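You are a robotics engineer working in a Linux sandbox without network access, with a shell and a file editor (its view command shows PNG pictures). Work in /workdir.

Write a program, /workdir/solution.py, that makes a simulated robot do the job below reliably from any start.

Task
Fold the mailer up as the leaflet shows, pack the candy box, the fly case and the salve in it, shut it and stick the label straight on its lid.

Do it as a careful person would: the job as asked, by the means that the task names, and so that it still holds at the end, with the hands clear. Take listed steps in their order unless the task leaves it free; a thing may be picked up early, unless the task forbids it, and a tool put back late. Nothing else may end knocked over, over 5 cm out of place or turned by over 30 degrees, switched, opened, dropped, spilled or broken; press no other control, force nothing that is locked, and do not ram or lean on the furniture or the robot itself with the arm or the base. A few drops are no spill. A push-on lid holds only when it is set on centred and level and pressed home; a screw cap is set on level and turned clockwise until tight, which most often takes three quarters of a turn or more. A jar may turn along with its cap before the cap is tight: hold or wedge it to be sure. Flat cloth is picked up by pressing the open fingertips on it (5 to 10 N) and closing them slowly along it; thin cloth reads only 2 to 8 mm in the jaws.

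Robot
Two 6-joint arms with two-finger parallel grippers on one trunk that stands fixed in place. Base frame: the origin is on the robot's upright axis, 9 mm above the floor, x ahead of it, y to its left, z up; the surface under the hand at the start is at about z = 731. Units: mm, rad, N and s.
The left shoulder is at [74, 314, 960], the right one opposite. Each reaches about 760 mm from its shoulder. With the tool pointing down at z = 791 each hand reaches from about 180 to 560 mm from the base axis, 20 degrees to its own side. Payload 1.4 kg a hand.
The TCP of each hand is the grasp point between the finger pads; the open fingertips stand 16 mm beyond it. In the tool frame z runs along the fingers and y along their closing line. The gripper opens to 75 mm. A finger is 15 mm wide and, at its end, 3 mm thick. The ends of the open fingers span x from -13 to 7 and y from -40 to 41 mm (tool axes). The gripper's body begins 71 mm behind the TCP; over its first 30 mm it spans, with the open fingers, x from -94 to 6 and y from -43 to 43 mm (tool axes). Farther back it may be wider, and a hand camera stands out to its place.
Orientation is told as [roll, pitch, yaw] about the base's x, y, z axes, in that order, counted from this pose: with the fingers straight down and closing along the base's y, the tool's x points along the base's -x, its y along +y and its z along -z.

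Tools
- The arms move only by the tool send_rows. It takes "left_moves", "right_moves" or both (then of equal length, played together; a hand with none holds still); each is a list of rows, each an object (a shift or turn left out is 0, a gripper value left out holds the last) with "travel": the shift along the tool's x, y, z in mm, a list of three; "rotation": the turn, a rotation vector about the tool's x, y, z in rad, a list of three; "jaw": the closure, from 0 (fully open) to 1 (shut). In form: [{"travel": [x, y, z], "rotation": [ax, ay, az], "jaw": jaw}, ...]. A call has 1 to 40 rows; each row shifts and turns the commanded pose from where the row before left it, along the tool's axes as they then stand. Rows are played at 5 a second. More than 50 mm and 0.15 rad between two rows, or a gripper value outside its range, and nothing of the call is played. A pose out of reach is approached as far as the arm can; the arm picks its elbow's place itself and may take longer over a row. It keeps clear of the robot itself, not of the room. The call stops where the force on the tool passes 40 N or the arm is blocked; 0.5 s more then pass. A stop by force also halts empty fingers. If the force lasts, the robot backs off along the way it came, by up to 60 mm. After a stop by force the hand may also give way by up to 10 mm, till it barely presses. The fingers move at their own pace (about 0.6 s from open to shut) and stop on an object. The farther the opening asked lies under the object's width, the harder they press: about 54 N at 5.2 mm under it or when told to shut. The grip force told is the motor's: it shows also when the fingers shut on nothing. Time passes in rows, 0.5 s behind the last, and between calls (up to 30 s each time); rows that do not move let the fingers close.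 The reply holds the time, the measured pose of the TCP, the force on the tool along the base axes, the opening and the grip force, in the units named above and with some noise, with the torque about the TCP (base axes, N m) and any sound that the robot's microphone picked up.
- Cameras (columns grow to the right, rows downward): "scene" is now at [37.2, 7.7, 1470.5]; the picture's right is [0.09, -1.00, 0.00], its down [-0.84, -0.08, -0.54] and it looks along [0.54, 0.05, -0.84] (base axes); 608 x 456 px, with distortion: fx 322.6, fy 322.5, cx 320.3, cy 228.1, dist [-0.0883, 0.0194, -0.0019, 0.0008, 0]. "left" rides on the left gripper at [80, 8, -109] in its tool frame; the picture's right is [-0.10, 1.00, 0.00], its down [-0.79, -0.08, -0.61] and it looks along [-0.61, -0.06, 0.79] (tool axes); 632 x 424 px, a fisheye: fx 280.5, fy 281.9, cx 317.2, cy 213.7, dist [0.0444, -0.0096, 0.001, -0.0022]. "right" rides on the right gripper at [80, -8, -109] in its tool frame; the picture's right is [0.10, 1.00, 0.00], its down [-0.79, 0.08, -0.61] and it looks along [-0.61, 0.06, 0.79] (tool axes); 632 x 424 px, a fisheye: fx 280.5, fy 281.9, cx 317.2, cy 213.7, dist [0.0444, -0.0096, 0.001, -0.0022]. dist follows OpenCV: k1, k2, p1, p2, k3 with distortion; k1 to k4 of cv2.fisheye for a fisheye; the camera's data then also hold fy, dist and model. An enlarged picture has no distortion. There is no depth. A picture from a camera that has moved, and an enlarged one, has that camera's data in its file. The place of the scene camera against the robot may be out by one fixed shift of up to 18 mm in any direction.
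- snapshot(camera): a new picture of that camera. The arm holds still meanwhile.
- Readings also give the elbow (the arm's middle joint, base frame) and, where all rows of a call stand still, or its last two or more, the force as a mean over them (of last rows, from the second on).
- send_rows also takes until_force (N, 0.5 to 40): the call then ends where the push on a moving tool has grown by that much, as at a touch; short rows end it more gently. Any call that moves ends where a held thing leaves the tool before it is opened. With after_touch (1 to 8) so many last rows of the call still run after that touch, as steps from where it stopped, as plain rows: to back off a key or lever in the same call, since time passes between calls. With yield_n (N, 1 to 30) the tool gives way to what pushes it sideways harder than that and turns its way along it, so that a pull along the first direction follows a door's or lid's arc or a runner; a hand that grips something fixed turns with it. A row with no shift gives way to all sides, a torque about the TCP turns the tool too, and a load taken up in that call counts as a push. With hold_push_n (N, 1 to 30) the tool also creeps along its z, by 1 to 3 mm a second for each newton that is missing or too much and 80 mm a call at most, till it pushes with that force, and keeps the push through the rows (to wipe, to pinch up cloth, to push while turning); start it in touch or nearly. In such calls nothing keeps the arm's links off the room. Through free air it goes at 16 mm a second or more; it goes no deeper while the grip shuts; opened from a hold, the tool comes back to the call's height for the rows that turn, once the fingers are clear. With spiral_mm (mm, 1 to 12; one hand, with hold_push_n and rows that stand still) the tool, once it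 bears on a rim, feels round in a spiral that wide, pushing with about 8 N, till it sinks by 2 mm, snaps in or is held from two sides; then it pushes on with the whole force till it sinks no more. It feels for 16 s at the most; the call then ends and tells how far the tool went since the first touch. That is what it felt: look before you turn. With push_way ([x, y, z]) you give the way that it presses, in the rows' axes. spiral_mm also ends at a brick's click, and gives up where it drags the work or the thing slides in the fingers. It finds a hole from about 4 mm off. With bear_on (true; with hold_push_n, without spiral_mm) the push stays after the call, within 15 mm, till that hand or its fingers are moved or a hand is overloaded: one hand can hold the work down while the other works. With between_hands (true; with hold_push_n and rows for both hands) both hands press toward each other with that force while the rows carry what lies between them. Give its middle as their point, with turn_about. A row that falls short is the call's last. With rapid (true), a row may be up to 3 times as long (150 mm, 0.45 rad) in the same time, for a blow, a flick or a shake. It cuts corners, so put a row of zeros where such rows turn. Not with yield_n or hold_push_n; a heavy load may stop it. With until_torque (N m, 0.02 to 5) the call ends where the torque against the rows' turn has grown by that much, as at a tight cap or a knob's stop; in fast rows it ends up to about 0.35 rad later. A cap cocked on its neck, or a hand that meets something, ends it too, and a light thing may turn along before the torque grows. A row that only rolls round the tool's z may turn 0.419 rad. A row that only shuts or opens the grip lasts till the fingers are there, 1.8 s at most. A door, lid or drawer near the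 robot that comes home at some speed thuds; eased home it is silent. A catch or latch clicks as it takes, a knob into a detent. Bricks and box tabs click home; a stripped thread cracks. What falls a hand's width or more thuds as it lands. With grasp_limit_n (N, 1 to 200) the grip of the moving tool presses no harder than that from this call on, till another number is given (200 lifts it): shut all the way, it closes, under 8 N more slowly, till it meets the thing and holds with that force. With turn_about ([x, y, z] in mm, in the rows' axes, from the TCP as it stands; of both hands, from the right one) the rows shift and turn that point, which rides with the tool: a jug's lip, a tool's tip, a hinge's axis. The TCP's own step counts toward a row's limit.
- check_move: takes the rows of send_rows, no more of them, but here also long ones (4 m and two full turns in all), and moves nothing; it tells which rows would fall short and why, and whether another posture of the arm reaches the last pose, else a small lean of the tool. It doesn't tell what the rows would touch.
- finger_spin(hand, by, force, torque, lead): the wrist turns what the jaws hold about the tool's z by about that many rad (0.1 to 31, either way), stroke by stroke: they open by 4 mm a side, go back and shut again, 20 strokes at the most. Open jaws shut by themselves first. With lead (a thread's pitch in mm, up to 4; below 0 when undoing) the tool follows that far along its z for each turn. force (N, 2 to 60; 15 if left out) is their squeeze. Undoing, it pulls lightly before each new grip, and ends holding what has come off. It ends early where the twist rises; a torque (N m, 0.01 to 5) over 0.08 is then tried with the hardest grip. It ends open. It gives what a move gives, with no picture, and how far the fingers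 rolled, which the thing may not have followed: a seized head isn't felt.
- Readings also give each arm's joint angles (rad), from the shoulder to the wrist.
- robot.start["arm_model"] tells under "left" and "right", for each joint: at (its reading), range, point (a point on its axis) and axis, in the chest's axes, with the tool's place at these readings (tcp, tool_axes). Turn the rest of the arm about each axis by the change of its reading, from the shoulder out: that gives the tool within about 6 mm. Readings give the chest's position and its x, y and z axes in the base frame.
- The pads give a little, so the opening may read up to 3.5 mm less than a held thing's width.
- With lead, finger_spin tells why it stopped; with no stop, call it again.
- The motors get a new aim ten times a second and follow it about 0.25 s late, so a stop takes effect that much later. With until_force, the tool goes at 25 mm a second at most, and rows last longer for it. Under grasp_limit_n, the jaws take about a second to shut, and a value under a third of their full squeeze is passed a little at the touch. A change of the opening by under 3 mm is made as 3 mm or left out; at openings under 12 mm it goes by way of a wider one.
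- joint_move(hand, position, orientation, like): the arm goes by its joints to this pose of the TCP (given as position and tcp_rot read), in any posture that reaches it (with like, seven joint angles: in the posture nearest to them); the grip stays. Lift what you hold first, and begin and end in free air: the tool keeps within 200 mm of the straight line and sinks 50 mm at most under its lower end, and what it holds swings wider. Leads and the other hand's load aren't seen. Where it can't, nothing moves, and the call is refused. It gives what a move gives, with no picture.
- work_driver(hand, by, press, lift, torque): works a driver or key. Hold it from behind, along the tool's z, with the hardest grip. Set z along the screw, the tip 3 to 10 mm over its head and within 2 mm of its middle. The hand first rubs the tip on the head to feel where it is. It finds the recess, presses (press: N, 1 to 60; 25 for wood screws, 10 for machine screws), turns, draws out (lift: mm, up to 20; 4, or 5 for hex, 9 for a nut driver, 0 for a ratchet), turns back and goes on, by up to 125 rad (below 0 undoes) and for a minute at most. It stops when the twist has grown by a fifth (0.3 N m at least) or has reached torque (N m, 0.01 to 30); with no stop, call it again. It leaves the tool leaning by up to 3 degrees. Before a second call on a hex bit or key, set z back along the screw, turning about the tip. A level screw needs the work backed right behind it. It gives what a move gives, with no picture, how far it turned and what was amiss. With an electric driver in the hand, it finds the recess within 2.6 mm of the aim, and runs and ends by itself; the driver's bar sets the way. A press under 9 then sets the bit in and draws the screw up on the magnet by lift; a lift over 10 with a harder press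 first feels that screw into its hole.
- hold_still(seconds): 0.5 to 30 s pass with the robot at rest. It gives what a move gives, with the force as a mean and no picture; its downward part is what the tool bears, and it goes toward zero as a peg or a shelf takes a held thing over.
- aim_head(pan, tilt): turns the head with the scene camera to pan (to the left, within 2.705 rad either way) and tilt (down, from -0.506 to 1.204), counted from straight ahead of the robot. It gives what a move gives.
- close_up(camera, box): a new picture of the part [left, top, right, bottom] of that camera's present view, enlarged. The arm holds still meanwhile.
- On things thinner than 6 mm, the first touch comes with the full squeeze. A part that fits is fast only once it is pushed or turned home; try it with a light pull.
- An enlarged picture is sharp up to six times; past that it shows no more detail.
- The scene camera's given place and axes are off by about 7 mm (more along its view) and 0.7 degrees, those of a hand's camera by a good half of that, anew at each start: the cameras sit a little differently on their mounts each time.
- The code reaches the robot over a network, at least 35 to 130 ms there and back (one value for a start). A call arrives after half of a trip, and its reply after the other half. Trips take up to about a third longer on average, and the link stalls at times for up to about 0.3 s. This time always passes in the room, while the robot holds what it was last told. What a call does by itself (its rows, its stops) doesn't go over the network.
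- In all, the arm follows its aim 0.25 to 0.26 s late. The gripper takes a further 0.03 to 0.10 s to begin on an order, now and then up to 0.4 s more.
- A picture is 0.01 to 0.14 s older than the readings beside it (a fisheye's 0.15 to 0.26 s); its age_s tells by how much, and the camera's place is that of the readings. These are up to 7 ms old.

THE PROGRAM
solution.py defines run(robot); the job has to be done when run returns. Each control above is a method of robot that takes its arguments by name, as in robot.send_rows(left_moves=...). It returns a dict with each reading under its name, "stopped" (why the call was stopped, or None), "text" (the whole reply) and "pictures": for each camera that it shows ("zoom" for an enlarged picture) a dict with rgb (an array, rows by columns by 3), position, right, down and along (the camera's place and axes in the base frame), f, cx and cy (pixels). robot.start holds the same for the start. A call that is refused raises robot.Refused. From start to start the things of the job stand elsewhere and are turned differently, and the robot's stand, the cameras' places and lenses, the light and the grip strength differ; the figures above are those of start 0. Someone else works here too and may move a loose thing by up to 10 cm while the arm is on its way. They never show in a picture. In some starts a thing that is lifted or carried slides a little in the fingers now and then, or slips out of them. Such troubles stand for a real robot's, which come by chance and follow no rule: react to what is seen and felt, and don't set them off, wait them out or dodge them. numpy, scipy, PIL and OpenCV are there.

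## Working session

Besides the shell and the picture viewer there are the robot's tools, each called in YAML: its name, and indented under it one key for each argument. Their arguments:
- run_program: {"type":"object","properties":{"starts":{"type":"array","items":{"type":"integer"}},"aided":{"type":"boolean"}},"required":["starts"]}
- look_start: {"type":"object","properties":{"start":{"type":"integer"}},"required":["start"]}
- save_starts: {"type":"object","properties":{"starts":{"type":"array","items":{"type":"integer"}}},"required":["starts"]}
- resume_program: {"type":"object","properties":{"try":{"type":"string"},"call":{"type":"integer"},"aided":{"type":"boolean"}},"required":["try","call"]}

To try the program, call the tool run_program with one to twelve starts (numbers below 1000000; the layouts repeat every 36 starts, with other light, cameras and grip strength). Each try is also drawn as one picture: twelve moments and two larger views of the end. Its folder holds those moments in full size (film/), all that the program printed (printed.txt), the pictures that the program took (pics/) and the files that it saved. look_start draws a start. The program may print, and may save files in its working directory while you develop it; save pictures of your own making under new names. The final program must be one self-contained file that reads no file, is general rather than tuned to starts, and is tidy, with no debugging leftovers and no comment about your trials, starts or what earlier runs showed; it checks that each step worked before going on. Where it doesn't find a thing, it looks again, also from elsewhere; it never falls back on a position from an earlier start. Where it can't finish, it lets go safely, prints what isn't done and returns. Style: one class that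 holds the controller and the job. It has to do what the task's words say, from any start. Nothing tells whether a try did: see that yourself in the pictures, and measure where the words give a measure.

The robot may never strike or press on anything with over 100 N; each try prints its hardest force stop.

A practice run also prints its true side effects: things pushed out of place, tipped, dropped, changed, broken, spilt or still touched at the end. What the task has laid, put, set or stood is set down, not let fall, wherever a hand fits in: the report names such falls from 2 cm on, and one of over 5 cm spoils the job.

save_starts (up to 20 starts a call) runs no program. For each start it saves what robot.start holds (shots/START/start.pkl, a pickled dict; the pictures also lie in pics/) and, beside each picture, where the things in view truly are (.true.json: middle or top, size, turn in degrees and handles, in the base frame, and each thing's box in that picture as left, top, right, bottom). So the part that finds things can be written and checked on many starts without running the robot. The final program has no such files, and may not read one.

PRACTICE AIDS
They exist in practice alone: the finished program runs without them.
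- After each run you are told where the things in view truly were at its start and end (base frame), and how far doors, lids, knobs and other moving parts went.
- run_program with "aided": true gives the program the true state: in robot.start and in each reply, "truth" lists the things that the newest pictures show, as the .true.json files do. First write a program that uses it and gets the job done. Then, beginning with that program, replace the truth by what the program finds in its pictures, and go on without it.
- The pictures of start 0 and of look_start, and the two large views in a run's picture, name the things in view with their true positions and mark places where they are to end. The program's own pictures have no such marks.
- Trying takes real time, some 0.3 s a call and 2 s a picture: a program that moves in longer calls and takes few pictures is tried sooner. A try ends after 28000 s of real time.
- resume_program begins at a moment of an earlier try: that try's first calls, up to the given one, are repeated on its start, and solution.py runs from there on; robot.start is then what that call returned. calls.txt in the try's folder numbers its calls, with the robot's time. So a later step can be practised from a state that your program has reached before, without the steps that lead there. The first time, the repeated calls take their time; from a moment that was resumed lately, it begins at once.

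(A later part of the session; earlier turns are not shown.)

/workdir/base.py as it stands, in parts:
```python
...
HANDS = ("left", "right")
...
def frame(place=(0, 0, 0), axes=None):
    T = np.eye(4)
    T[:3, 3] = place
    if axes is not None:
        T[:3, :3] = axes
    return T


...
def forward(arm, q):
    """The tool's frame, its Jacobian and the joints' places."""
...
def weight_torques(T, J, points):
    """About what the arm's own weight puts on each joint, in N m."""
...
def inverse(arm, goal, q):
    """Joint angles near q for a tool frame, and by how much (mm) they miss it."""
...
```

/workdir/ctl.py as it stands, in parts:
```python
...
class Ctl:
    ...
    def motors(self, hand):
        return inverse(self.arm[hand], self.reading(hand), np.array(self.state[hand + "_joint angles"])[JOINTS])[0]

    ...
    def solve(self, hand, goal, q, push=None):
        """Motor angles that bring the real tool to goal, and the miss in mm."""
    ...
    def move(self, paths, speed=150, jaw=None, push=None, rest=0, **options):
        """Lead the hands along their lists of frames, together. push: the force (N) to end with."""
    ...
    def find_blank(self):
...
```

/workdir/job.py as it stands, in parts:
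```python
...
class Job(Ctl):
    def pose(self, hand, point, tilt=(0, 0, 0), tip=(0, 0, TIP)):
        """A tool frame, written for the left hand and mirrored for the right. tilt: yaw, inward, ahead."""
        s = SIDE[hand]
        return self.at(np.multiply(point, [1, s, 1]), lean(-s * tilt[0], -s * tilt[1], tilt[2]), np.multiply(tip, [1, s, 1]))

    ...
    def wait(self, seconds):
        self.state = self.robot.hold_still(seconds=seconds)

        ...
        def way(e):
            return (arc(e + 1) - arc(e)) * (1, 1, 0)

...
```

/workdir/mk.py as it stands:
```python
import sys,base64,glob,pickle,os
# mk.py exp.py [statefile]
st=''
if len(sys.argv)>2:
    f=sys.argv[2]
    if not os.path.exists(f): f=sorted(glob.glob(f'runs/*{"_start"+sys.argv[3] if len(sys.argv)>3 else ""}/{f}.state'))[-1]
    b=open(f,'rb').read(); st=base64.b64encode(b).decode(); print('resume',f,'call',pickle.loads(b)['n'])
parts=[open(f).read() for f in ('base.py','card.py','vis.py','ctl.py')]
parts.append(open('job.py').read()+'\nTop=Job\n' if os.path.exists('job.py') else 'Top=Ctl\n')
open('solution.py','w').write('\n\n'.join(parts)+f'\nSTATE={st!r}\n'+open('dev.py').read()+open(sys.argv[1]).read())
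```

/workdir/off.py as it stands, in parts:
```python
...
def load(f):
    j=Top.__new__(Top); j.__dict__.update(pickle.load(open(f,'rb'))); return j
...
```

View /workdir/a.png

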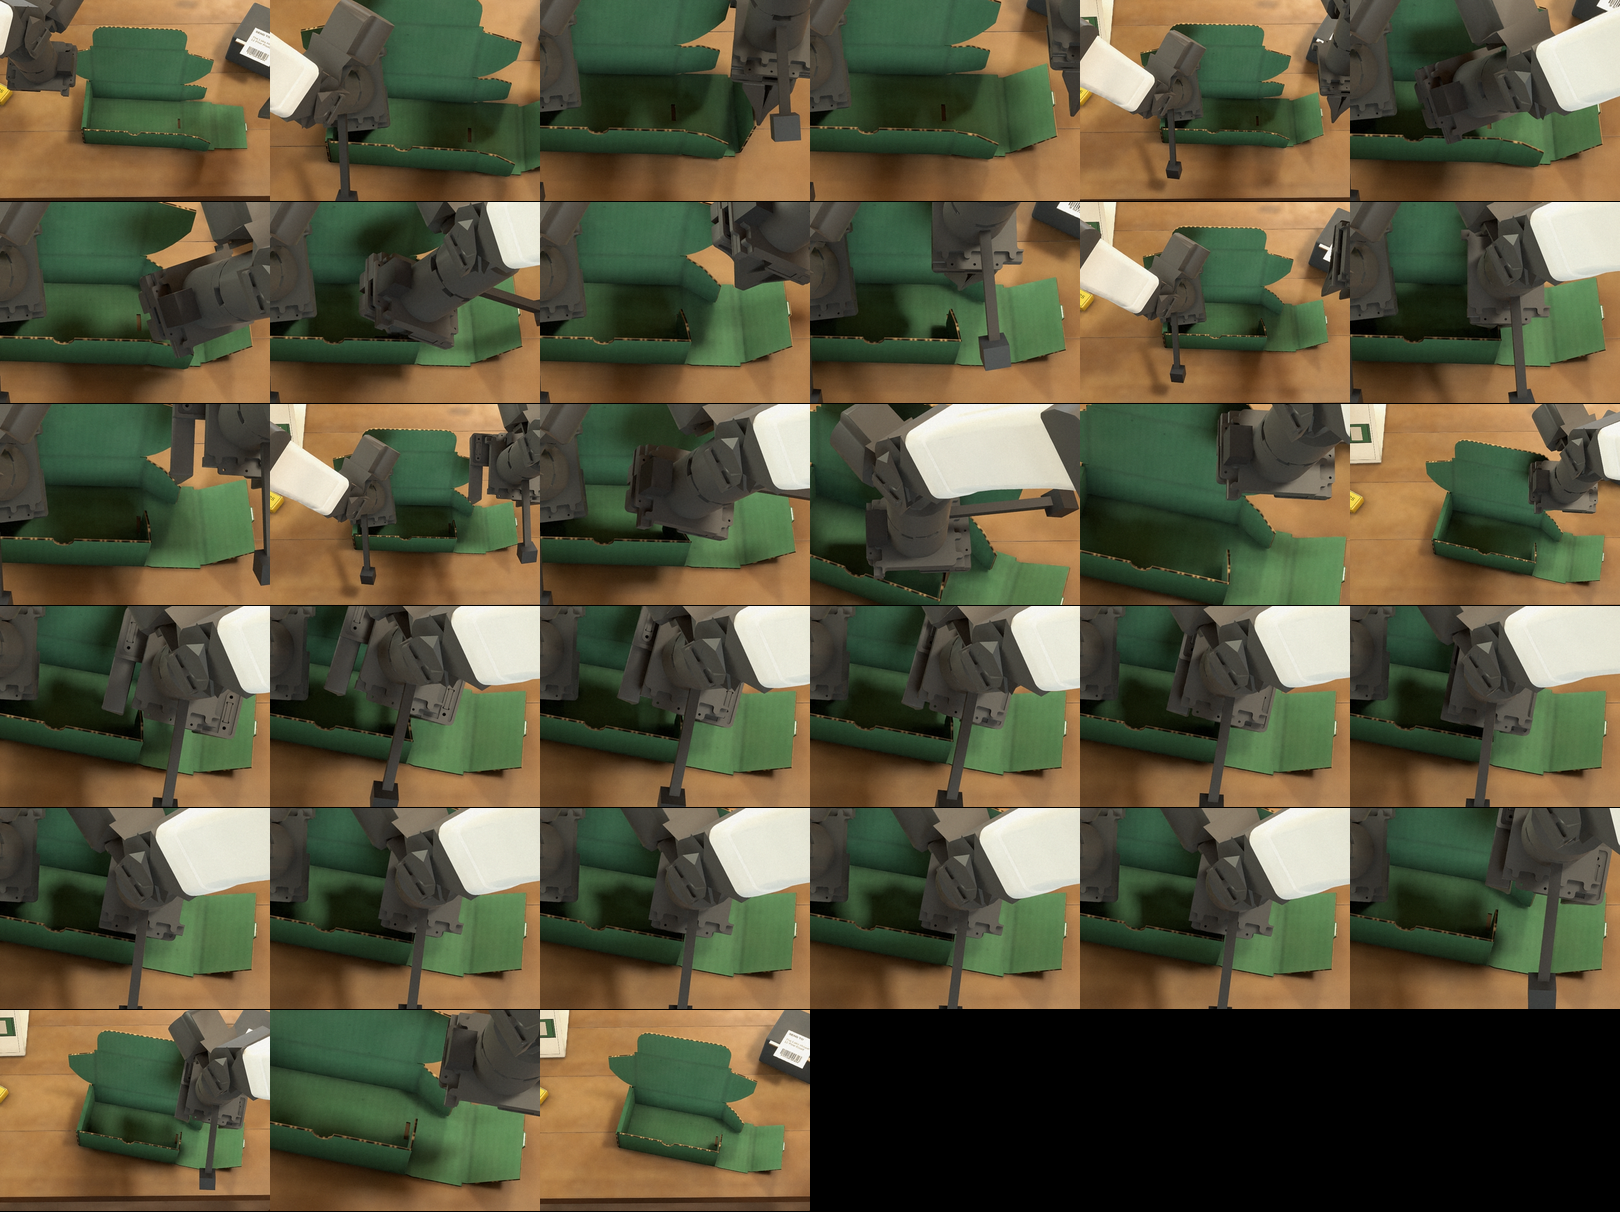

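```bash
cd /workdir; python3 - <<'E'
import json,glob
d=json.load(open(glob.glob('shots/29/pics/*scene.true.json')[0]))
for t in (d if isinstance(d,list) else d.get('things',d)):
    if not any(k in t['name'] for k in ('ear','wall','wing')): print(t)
import pickle,numpy as np
s=pickle.load(open('shots/29/start.pkl','rb')); print(s['arm_model']['left']['range'])
for k in range(0,36,5):
    d=json.load(open(glob.glob(f'shots/{k}/pics/*scene.true.json')[0]))
    print(k,[(t['name'][:5],t.get('size')) for t in (d if isinstance(d,list) else d['things']) if t['name'] in('candy box','fly case','salve','mailer inside')])
E
cat vis.py
```

```text
{'name': 'mailer', 'centre': [408.0, -18.0, 734.0], 'size': [186.0, 103.0, 3.0], 'yaw': -73.0, 'tilt': 0, 'foot_top_z': [732.0, 735.0], 'box': [290, 264, 362, 312]}
{'name': 'candy box', 'centre': [336.0, 391.0, 741.0], 'size': [80.0, 48.0, 17.0], 'yaw': 1.0, 'tilt': 0, 'foot_top_z': [732.0, 749.0], 'box': [167, 294, 194, 325]}
{'name': 'mailer inside', 'top': [412.0, -16.0, 735.0], 'size': [142.0, 76.0], 'yaw': -73.0}
{'name': 'fly case', 'centre': [482.0, 298.0, 741.0], 'size': [95.0, 36.0, 17.0], 'yaw': -116.0, 'tilt': 0, 'foot_top_z': [732.0, 749.0], 'box': [214, 255, 239, 276]}
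{'name': 'salve', 'centre': [434.0, 437.0, 741.0], 'size': [49.0, 49.0, 17.0], 'yaw': -89.0, 'tilt': 0, 'foot_top_z': [732.0, 749.0], 'box': [172, 279, 184, 286]}
{'name': 'label', 'centre': [574.0, -238.0, 807.0], 'size': [60.0, 75.0, 0.0], 'yaw': -118.0, 'tilt': 0, 'foot_top_z': [807.0, 808.0], 'box': [383, 214, 409, 238]}
[[-2.58309, 3.01942], [-1.53589, 2.05949], [0.0, 0.0], [0.03491, 3.05433], [-1.53589, 1.53589], [0.03491, 3.10669], [-2.05949, 2.05949]]
0 [('candy', [80.0, 48.0, 17.0]), ('maile', [142.0, 76.0]), ('fly c', [95.0, 36.0, 17.0]), ('salve', [49.0, 49.0, 17.0])]
5 [('candy', [80.0, 48.0, 17.0]), ('maile', [142.0, 76.0]), ('fly c', [95.0, 36.0, 17.0]), ('salve', [49.0, 49.0, 17.0])]
10 [('candy', [80.0, 48.0, 17.0]), ('maile', [142.0, 76.0]), ('fly c', [95.0, 36.0, 17.0]), ('salve', [49.0, 49.0, 17.0])]
15 [('candy', [80.0, 48.0, 17.0]), ('maile', [142.0, 76.0]), ('fly c', [95.0, 36.0, 17.0]), ('salve', [49.0, 49.0, 17.0])]
20 [('candy', [80.0, 48.0, 17.0]), ('maile', [142.0, 76.0]), ('fly c', [95.0, 36.0, 17.0]), ('salve', [49.0, 49.0, 17.0])]
25 [('candy', [80.0, 48.0, 17.0]), ('maile', [142.0, 76.0]), ('fly c', [95.0, 36.0, 17.0]), ('salve', [49.0, 49.0, 17.0])]
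30 [('candy', [80.0, 48.0, 17.0]), ('maile', [142.0, 76.0]), ('fly c', [95.0, 36.0, 17.0]), ('salve', [49.0, 49.0, 17.0])]
35 [('candy', [80.0, 48.0, 17.0]), ('maile', [142.0, 76.0]), ('fly c', [95.0, 36.0, 17.0]), ('salve', [49.0, 49.0, 17.0])]
HALF_OUTLINE = [(-98.5, 0), (-100.5, 6.5), (-104.5, 10), (-109, 11.3), (-109, 90), (-107, 92), (-105.5, 113),
                (-91.5, 136.5), (-58.5, 136.5), (-55, 133), (-52.5, 135), (-52.5, 151.3), (-48.5, 152), (-45, 213.5),
                (45, 213.5), (48.5, 152), (52.5, 151.3), (52.5, 135), (55, 133), (58.5, 136.5), (91.5, 136.5),
                (105.5, 113), (107, 92), (111.5, 82.2), (116, 94.5), (124, 106), (133, 115), (146, 125), (156, 130),
                (185.5, 130), (202, 82.2), (209.1, 82.2), (209.5, 76.7), (241, 76.7), (248.5, 75.2), (255, 71),
                (259.3, 64.5), (260.8, 56.7)]
OUTLINE = np.array(HALF_OUTLINE + [(x, -y) for x, y in HALF_OUTLINE[:0:-1]], float)


def along_edges(polygon, spacing=5.0):
    """Points on the longer edges of a clockwise polygon, with their outward normals."""
    points, normals = [], []
    for a, b in zip(polygon, np.roll(polygon, -1, 0)):
        length = np.linalg.norm(b - a)
        n = int((length - 2) / spacing)
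        for t in (np.arange(n) + 1) / (n + 1):
            points.append([*(a + t * (b - a)), 0])
            normals.append([(a[1] - b[1]) / length, (b[0] - a[0]) / length, 0])
    return np.array(points), np.array(normals)


def greenness(pic):
    if "green" not in pic:
        rgb = cv2.GaussianBlur(pic["rgb"].astype(np.float32), (0, 0), 0.7)
        pic["green"] = (rgb[..., 1] - rgb[..., 0]) / (rgb[..., 1] + rgb[..., 0] + 20)
    return pic["green"]


def find_edges(pic, T, points, normals, reach):
    """Where green gives way to wood near the projected points: pixels, normals, which were found."""
    P = put(T, points)
    p = project(pic, P)
    t = unit(project(pic, put(T, points + np.cross(normals, [0, 0, 1]))) - p + 1e-9)
    n = np.c_[t[:, 1], -t[:, 0]]
    n *= np.sign(np.sum(n * (project(pic, put(T, points + normals)) - p), 1))[:, None]
    s = np.arange(-reach - 3, reach + 3.1, 0.5)
    g = sample(greenness(pic), p[:, None] + s[:, None] * n[:, None])
    inside, outside = g[:, :-12], g[:, 12:]
    score = (g[:, 4:-8] - g[:, 8:-4]) * (inside > 0.06) * (outside < -0.025)
    k = np.argmax(score * (1 - 0.3 * np.abs(s[6:-6]) / reach), 1)
    i = np.arange(len(p))
    window = g[i[:, None], k[:, None] + np.arange(13)]
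    share = (window - window[:, -1:]) / np.maximum(window[:, :1] - window[:, -1:], 1e-3)
    offset = s[k] + 0.5 * (np.clip(share, 0, 1).sum(1) - 0.5)
    return p + offset[:, None] * n, n, (score[i, k] > 0.05) & (unit(P)[:, 2] > 0.45)


def fit_outline(pic, T, reaches=(25, 15, 8, 4, 3)):
    """The flat blank's frame in the camera's, from a guess T; also how many edge points agree."""
    points, normals = along_edges(OUTLINE)
    points[:, 2] = np.where(np.sum((inv(T)[:3, 3] - points) * normals, 1) > 0, 0.0, 1.5)
    x = np.zeros(6)
    for reach in reaches:
        q, n, ok = find_edges(pic, small(x) @ T, points, normals, reach)

        def miss(x):
            d = np.sum((project(pic, put(small(x) @ T, points[ok])) - q[ok]) * n[ok], 1)
            return np.r_[d, x[:3] / 15, x[3:] / 0.08]
        fit = least_squares(miss, x, loss="cauchy", f_scale=reach / 4, x_scale=[1, 1, 1, .005, .005, .005])
        x = fit.x
    return small(x) @ T, int(np.sum(np.abs(fit.fun[:-6]) < 1)), int(ok.sum())


def match_outline(pic, T, yaws, span):
    """A rough frame of the flat blank in the plane z = 0 of the frame T, as the camera has it."""
    cell = 5.0
    ticks = np.arange(-span - 300, span + 301, cell)
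    x, y = np.meshgrid(ticks, ticks)
    P = put(T, np.dstack([x, y, 0 * x]))
    g = sample(greenness(pic), project(pic, P)) * (unit(P)[..., 2] > 0.5)
    seen = (g > 0.08).astype(np.float32) - (g < -0.04)
    best = (-np.inf, None)
    for yaw in yaws:
        R = turn([0, 0, 1], yaw)
        shape = np.zeros((121, 121), np.float32)
        cv2.fillPoly(shape, [np.round(OUTLINE @ R[:2, :2].T / cell + 60).astype(np.int32)], 1)
        shape = 2 * shape - cv2.dilate(shape, np.ones((13, 13)))
        _, score, _, (i, j) = cv2.minMaxLoc(cv2.matchTemplate(seen, shape, cv2.TM_CCORR))
        if score > best[0]:
            best = (score, frame([i * cell - span, j * cell - span, 0], R))
    return T @ best[1]
```

```bash
cd /workdir && cat > e.py <<'E'
def exp(j):
    j.find_blank()
    j.box=frame([440,0,j.box[2,3]+110])
    rng=np.random.default_rng(0); log=[]
    p=np.array([0,130,40.]); t=np.array([30,30,20.])
    for i in range(60):
        for _ in range(50):
            k=(1 if i%3==0 else 0.15)
            p2=np.clip(p+k*rng.uniform(-90,90,3),[-80,90,0],[60,220,100]); t2=np.clip(t+k*rng.uniform(-30,30,3)*[2,1,1]*(i%2),[-10,10,0],[120,40,35])
            if all(j.solve(h,j.pose(h,p2,t2),j.q[h])[1]<1 for h in HANDS): break
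        p,t=p2,t2
        sp=rng.choice([40,70,120,200]) if k<1 else rng.choice([120,200])
        q0={h:j.q[h] for h in HANDS}; m0={h:j.motors(h) for h in HANDS}
        j.move({h:j.pose(h,p,t) for h in HANDS},sp)
        m1={h:j.motors(h) for h in HANDS}
        if i%4==0: j.wait(1)
        for h in HANDS:
            a=j.arm[h]
            log.append(dict(h=h,q0=q0[h],m0=m0[h],q=j.q[h],way=j.way[h].copy(),m=m1[h],m2=j.motors(h),cmd=inverse(a,j.sent[h],j.q[h])[0],g=weight_torques(*forward(a,j.q[h])),J=forward(a,j.q[h])[1],sp=sp,i=i))
    pickle.dump(log,open('lag.pkl','wb'))
E
python3 mk.py e.py
```

```text
(no output)
```

run_program:
  starts: [29,36,45]

```text
start 29: the program ran to its end; ended at 97 s after 81 calls; force stops 0; side effects: none; picture: runs/059_start29/film.png
truly, at the start (base frame, mm): mailer middle [408.0, -18.0, 734.0], turned -73.0 degrees; candy box middle [336.0, 391.0, 741.0], turned 1.0 degrees; mailer inside top [412.0, -16.0, 735.0], turned -73.0 degrees; fly case middle [482.0, 298.0, 741.0], turned -116.0 degrees; salve middle [434.0, 437.0, 741.0], turned -89.0 degrees; label middle [574.0, -238.0, 807.0], turned -118.0 degrees; mailer left inner wall middle [354.0, 161.0, 734.0], turned to -0.0 degrees (shut 90.0, open 0.0); mailer left wall top middle [363.0, 131.0, 734.0], turned to -0.0 degrees (shut 90.0, open 0.0); mailer left outer wall middle [372.0, 100.0, 734.0], turned to -0.0 degrees (shut 90.0, open 0.0); mailer left front ear middle [300.0, 67.0, 734.0], turned to -0.0 degrees (shut 90.0, open 0.0); mailer left back ear middle [451.0, 113.0, 734.0], turned to 0.0 degrees (shut 90.0, open 0.0); mailer left lid wing middle [531.0, 128.0, 734.0], turned to 0.0 degrees (shut 90.0, open 0.0); mailer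 right front ear middle [365.0, -148.0, 734.0], turned to -0.0 degrees (shut 90.0, open 0.0); mailer right inner wall middle [462.0, -196.0, 734.0], turned to -0.0 degrees (shut 90.0, open 0.0); mailer right wall top middle [453.0, -166.0, 734.0], turned to -0.0 degrees (shut 90.0, open 0.0); mailer front wall middle [331.0, -41.0, 734.0], turned to 0.0 degrees (shut 90.0, open 0.0)
truly, at the end (base frame, mm): mailer middle [408.0, -18.0, 734.0], turned -73.0 degrees; candy box middle [336.0, 391.0, 741.0], turned 1.0 degrees; mailer inside top [412.0, -16.0, 735.0], turned -73.0 degrees; fly case middle [482.0, 298.0, 741.0], turned -116.0 degrees; salve middle [434.0, 437.0, 741.0], turned -89.0 degrees; label middle [574.0, -238.0, 807.0], turned -118.0 degrees; mailer left outer wall middle [372.0, 100.0, 734.0], turned to -0.0 degrees (shut 90.0, open 0.0); mailer right front ear middle [365.0, -148.0, 734.0], turned to -0.0 degrees (shut 90.0, open 0.0); mailer left wall top middle [363.0, 131.0, 734.0], turned to -0.0 degrees (shut 90.0, open 0.0); mailer right outer wall middle [443.0, -135.0, 734.0], turned to -0.0 degrees (shut 90.0, open 0.0); mailer left inner wall middle [354.0, 161.0, 734.0], turned to -0.0 degrees (shut 90.0, open 0.0); mailer left back ear middle [451.0, 113.0, 734.0], turned to 0.0 degrees (shut 90.0, open 0.0); mailer right wall top middle [453.0, -166.0, 734.0], turned to -0.0 degrees (shut 90.0, open 0.0); mailer front wall middle [331.0, -41.0, 734.0], turned to 0.0 degrees (shut 90.0, open 0.0); mailer left front ear middle [300.0, 67.0, 734.0], turned to -0.0 degrees (shut 90.0, open 0.0); mailer right inner wall middle [462.0, -196.0, 734.0], turned to -0.0 degrees (shut 90.0, open 0.0)
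truly, parts that move: mailer left inner wall turns from 90 (shut) to 0 (open) degrees: -0 at the start, -0 to -0 on the way, -0 at the end; mailer left wall top turns from 90 (shut) to 0 (open) degrees: -0 at the start, -0 to -0 on the way, -0 at the end; mailer left outer wall turns from 90 (shut) to 0 (open) degrees: -0 at the start, -0 to -0 on the way, -0 at the end; mailer left front ear turns from 90 (shut) to 0 (open) degrees: -0 at the start, -0 to -0 on the way, -0 at the end; mailer left back ear turns from 90 (shut) to 0 (open) degrees: 0 at the start, 0 to 0 on the way, 0 at the end; mailer left lid wing turns from 90 (shut) to 0 (open) degrees: 0 at the start, 0 to 0 on the way, 0 at the end; mailer right front ear turns from 90 (shut) to 0 (open) degrees: -0 at the start, -0 to -0 on the way, -0 at the end; mailer right inner wall turns from 90 (shut) to 0 (open) degrees: -0 at the start, -0 to -0 on the way, -0 at the end

start 36: the program ran to its end; ended at 97 s after 81 calls; force stops 0; side effects: none; picture: runs/059_start36/film.png
truly, at the start (base frame, mm): mailer middle [456.0, 27.0, 743.0], turned -88.0 degrees; candy box middle [550.0, 343.0, 750.0], turned -52.0 degrees; mailer inside top [460.0, 27.0, 745.0], turned -88.0 degrees; fly case middle [601.0, 231.0, 750.0], turned 12.0 degrees; salve middle [554.0, 446.0, 750.0], turned 72.0 degrees; label middle [427.0, -286.0, 817.0], turned -68.0 degrees; label feeder middle [470.0, -269.0, 779.0], turned -68.0 degrees; mailer right inner wall middle [463.0, -159.0, 743.0], turned to -0.0 degrees (shut 90.0, open 0.0); mailer right wall top middle [462.0, -128.0, 743.0], turned to -0.0 degrees (shut 90.0, open 0.0); mailer right front ear middle [381.0, -88.0, 743.0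], turned to -0.0 degrees (shut 90.0, open 0.0); mailer right outer wall middle [461.0, -95.0, 743.0], turned to -0.0 degrees (shut 90.0, open 0.0)
truly, at the end (base frame, mm): mailer middle [456.0, 27.0, 743.0], turned -88.0 degrees; candy box middle [550.0, 343.0, 750.0], turned -52.0 degrees; mailer inside top [460.0, 27.0, 745.0], turned -88.0 degrees; fly case middle [601.0, 231.0, 750.0], turned 12.0 degrees; salve middle [554.0, 446.0, 750.0], turned 72.0 degrees; label middle [427.0, -286.0, 817.0], turned -68.0 degrees; mailer left front ear middle [373.0, 136.0, 743.0], turned to -0.0 degrees (shut 90.0, open 0.0); mailer right front ear middle [381.0, -88.0, 743.0], turned to -0.0 degrees (shut 90.0, open 0.0); mailer left outer wall middle [451.0, 150.0, 743.0], turned to -0.0 degrees (shut 90.0, open 0.0); mailer front wall middle [376.0, 24.0, 743.0], turned to 0.0 degrees (shut 90.0, open 0.0); mailer right outer wall middle [461.0, -95.0, 743.0], turned to -0.0 degrees (shut 90.0, open 0.0); mailer left wall top middle [450.0, 182.0, 743.0], turned to -0.0 degrees (shut 90.0, open 0.0); mailer right wall top middle [462.0, -128.0, 743.0], turned to -0.0 degrees (shut 90.0, open 0.0); mailer right inner wall middle [463.0, -159.0, 743.0], turned to -0.0 degrees (shut 90.0, open 0.0); mailer left inner wall middle [449.0, 213.0, 743.0], turned to -0.0 degrees (shut 90.0, open 0.0); label feeder middle [470.0, -269.0, 779.0], turned -68.0 degrees
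truly, parts that move: mailer right inner wall turns from 90 (shut) to 0 (open) degrees: -0 at the start, -0 to -0 on the way, -0 at the end; mailer right wall top turns from 90 (shut) to 0 (open) degrees: -0 at the start, -0 to -0 on the way, -0 at the end; mailer right front ear turns from 90 (shut) to 0 (open) degrees: -0 at the start, -0 to -0 on the way, -0 at the end; mailer right outer wall turns from 90 (shut) to 0 (open) degrees: -0 at the start, -0 to -0 on the way, -0 at the end; mailer left inner wall turns from 90 (shut) to 0 (open) degrees: -0 at the start, -0 to -0 on the way, -0 at the end; mailer left front ear turns from 90 (shut) to 0 (open) degrees: -0 at the start, -0 to -0 on the way, -0 at the end; mailer left wall top turns from 90 (shut) to 0 (open) degrees: -0 at the start, -0 to -0 on the way, -0 at the end; mailer left outer wall turns from 90 (shut) to 0 (open) degrees: -0 at the start, -0 to -0 on the way, -0 at the end

start 45: the program ran to its end; ended at 94 s after 81 calls; force stops 0; side effects: none; picture: runs/059_start45/film.png
truly, at the start (base frame, mm): mailer middle [466.0, -45.0, 739.0], turned -86.0 degrees; candy box middle [498.0, 421.0, 746.0], turned 57.0 degrees; mailer inside top [470.0, -44.0, 740.0], turned -86.0 degrees; fly case middle [532.0, 279.0, 746.0], turned 175.0 degrees; salve middle [419.0, 302.0, 746.0], turned 92.0 degrees; label middle [478.0, -323.0, 813.0], turned -120.0 degrees; mailer left inner wall middle [454.0, 141.0, 739.0], turned to -0.0 degrees (shut 90.0, open 0.0); mailer left front ear middle [380.0, 62.0, 739.0], turned to -0.0 degrees (shut 90.0, open 0.0); mailer left wall top middle [456.0, 110.0, 739.0], turned to -0.0 degrees (shut 90.0, open 0.0); mailer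 left outer wall middle [458.0, 78.0, 739.0], turned to -0.0 degrees (shut 90.0, open 0.0); label feeder middle [517.0, -345.0, 775.0], turned -120.0 degrees; mailer left back ear middle [538.0, 73.0, 739.0], turned to 0.0 degrees (shut 90.0, open 0.0); mailer front wall middle [386.0, -50.0, 739.0], turned to 0.0 degrees (shut 90.0, open 0.0); mailer right inner wall middle [479.0, -230.0, 739.0], turned to -0.0 degrees (shut 90.0, open 0.0); mailer right front ear middle [395.0, -162.0, 739.0], turned to -0.0 degrees (shut 90.0, open 0.0); mailer right wall top middle [477.0, -199.0, 739.0], turned to -0.0 degrees (shut 90.0, open 0.0)
truly, at the end (base frame, mm): mailer middle [466.0, -45.0, 739.0], turned -86.0 degrees; candy box middle [498.0, 421.0, 746.0], turned 57.0 degrees; mailer inside top [470.0, -44.0, 740.0], turned -86.0 degrees; fly case middle [532.0, 279.0, 746.0], turned 175.0 degrees; salve middle [419.0, 302.0, 746.0], turned 92.0 degrees; label middle [478.0, -323.0, 813.0], turned -120.0 degrees; mailer left front ear middle [380.0, 62.0, 739.0], turned to -0.0 degrees (shut 90.0, open 0.0); mailer right front ear middle [395.0, -162.0, 739.0], turned to -0.0 degrees (shut 90.0, open 0.0); mailer front wall middle [386.0, -50.0, 739.0], turned to 0.0 degrees (shut 90.0, open 0.0); mailer left wall top middle [456.0, 110.0, 739.0], turned to -0.0 degrees (shut 90.0, open 0.0); mailer left inner wall middle [454.0, 141.0, 739.0], turned to -0.0 degrees (shut 90.0, open 0.0); mailer left outer wall middle [458.0, 78.0, 739.0], turned to -0.0 degrees (shut 90.0, open 0.0); mailer right outer wall middle [474.0, -167.0, 739.0], turned to -0.0 degrees (shut 90.0, open 0.0); mailer right wall top middle [477.0, -199.0, 739.0], turned to -0.0 degrees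 (shut 90.0, open 0.0); mailer right inner wall middle [479.0, -230.0, 739.0], turned to -0.0 degrees (shut 90.0, open 0.0); mailer left back ear middle [538.0, 73.0, 739.0], turned to 0.0 degrees (shut 90.0, open 0.0)
truly, parts that move: mailer left inner wall turns from 90 (shut) to 0 (open) degrees: -0 at the start, -0 to -0 on the way, -0 at the end; mailer left front ear turns from 90 (shut) to 0 (open) degrees: -0 at the start, -0 to -0 on the way, -0 at the end; mailer left wall top turns from 90 (shut) to 0 (open) degrees: -0 at the start, -0 to -0 on the way, -0 at the end; mailer left outer wall turns from 90 (shut) to 0 (open) degrees: -0 at the start, -0 to -0 on the way, -0 at the end; mailer left back ear turns from 90 (shut) to 0 (open) degrees: 0 at the start, 0 to 0 on the way, 0 at the end; mailer front wall turns from 90 (shut) to 0 (open) degrees: 0 at the start, 0 to 0 on the way, 0 at the end; mailer right inner wall turns from 90 (shut) to 0 (open) degrees: -0 at the start, -0 to -0 on the way, -0 at the end; mailer right front ear turns from 90 (shut) to 0 (open) degrees: -0 at the start, -0 to -0 on the way, -0 at the end
```

```bash
cd /workdir && cat > an5.py <<'E'
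exec(open('off.py').read())
import matplotlib; 
E
cat > an5.py <<'E'
exec(open('off.py').read())
np.set_printoptions(precision=1)
for f in sorted(glob.glob('runs/059*/lag.pkl')):
    log=pickle.load(open(f,'rb'))
    for h in HANDS:
        D={k:np.array([l[k] for l in log if l['h']==h]) for k in log[0]}
        lag=(D['cmd']-D['m'])*1000
        e0=np.einsum('nij,nj->ni',D['J'][:,:3],D['m']-D['q'])
        res=[];co=[]
        for k in range(6):
            A=np.c_[np.ones(60),D['way'][:,k]]
            c=np.linalg.lstsq(A,lag[:,k],rcond=None)[0]; res.append(lag[:,k]-A@c); co.append(c)
        res=np.array(res).T; co=np.array(co).T
        e1=np.einsum('nij,nj->ni',D['J'][:,:3],res/1000)
        print(f[5:17],h,'bias',co[0],'fric',co[1],'res',res.std(0),'\n   mm now',np.sqrt((e0**2).mean(0)),'fit',e1.std(0),'creep',(1000*(D['m2']-D['m'])[::4]).std(0))
E
python3 an5.py
```

```text
059_start29/ left bias [ 1.4 -1.7  0.  -2.9  1.4  1.3] fric [ 3.4 13.  11.5 10.6  9.3  8.4] res [1.9 4.4 3.9 5.6 3.1 2.9] 
   mm now [1.  0.9 1.6] fit [0.9 0.7 1.3] creep [1.  1.3 0.9 1.5 1.1 0.5]
059_start29/ right bias [ 0.7 -0.3 -1.4 -2.   1.2  0.8] fric [ 4.7 13.3 11.8  9.6  8.   6.9] res [2.3 3.8 4.3 5.3 2.7 2.8] 
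   mm now [1.3 0.8 1.5] fit [1.  0.6 1.1] creep [0.7 1.2 1.6 1.2 1.6 0.8]
059_start36/ left bias [ 0.9 -1.1 -0.8 -1.6  0.8  0.5] fric [ 4.4 13.5 11.3 10.8  9.9  7.2] res [1.7 3.4 3.6 4.5 3.  3.1] 
   mm now [0.9 0.6 1.4] fit [0.8 0.5 1.1] creep [0.4 0.9 2.3 1.6 1.  0.8]
059_start36/ right bias [ 0.9 -2.1 -0.2 -2.1  0.9  1.8] fric [ 4.  12.5 11.5 10.3 10.7  7.7] res [1.4 4.  4.1 4.  2.9 3. ] 
   mm now [1.2 0.8 1.7] fit [0.8 0.5 1.1] creep [0.8 0.6 1.1 1.1 1.5 1. ]
059_start45/ left bias [ 0.6 -2.4  2.2 -3.7  1.   0.4] fric [ 4.4 12.6 11.8 12.   8.1  8.4] res [3.4 5.6 5.8 7.4 3.8 4.4] 
   mm now [1.3 1.1 1.9] fit [1.3 1.1 1.7] creep [0.7 0.7 1.4 1.5 1.1 1. ]
059_start45/ right bias [ 1.3 -4.2  1.7 -0.5  1.9  1. ] fric [ 4.7 13.  11.8 12.3  9.3  5.5] res [2.9 4.6 6.6 6.5 3.7 3.5] 
   mm now [1.4 1.  1.7] fit [1.4 0.9 1.3] creep [0.4 1.  1.7 1.1 0.5 0.8]
```

```bash
cd /workdir && wc -l *.py
```

```text
   15 an1.py
   30 an2.py
   16 an3.py
   13 an4.py
   15 an5.py
  182 base.py
   39 card.py
  248 ctl.py
   41 dev.py
   37 dry.py
   20 e.py
   24 e1.py
   13 geo.py
  199 job.py
   10 mk.py
   10 mont.py
   41 off.py
   31 rect.py
  822 solution.py
    9 summ.py
   21 t.py
    5 t2.py
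   12 top.py
   81 vis.py
 1934 total
```

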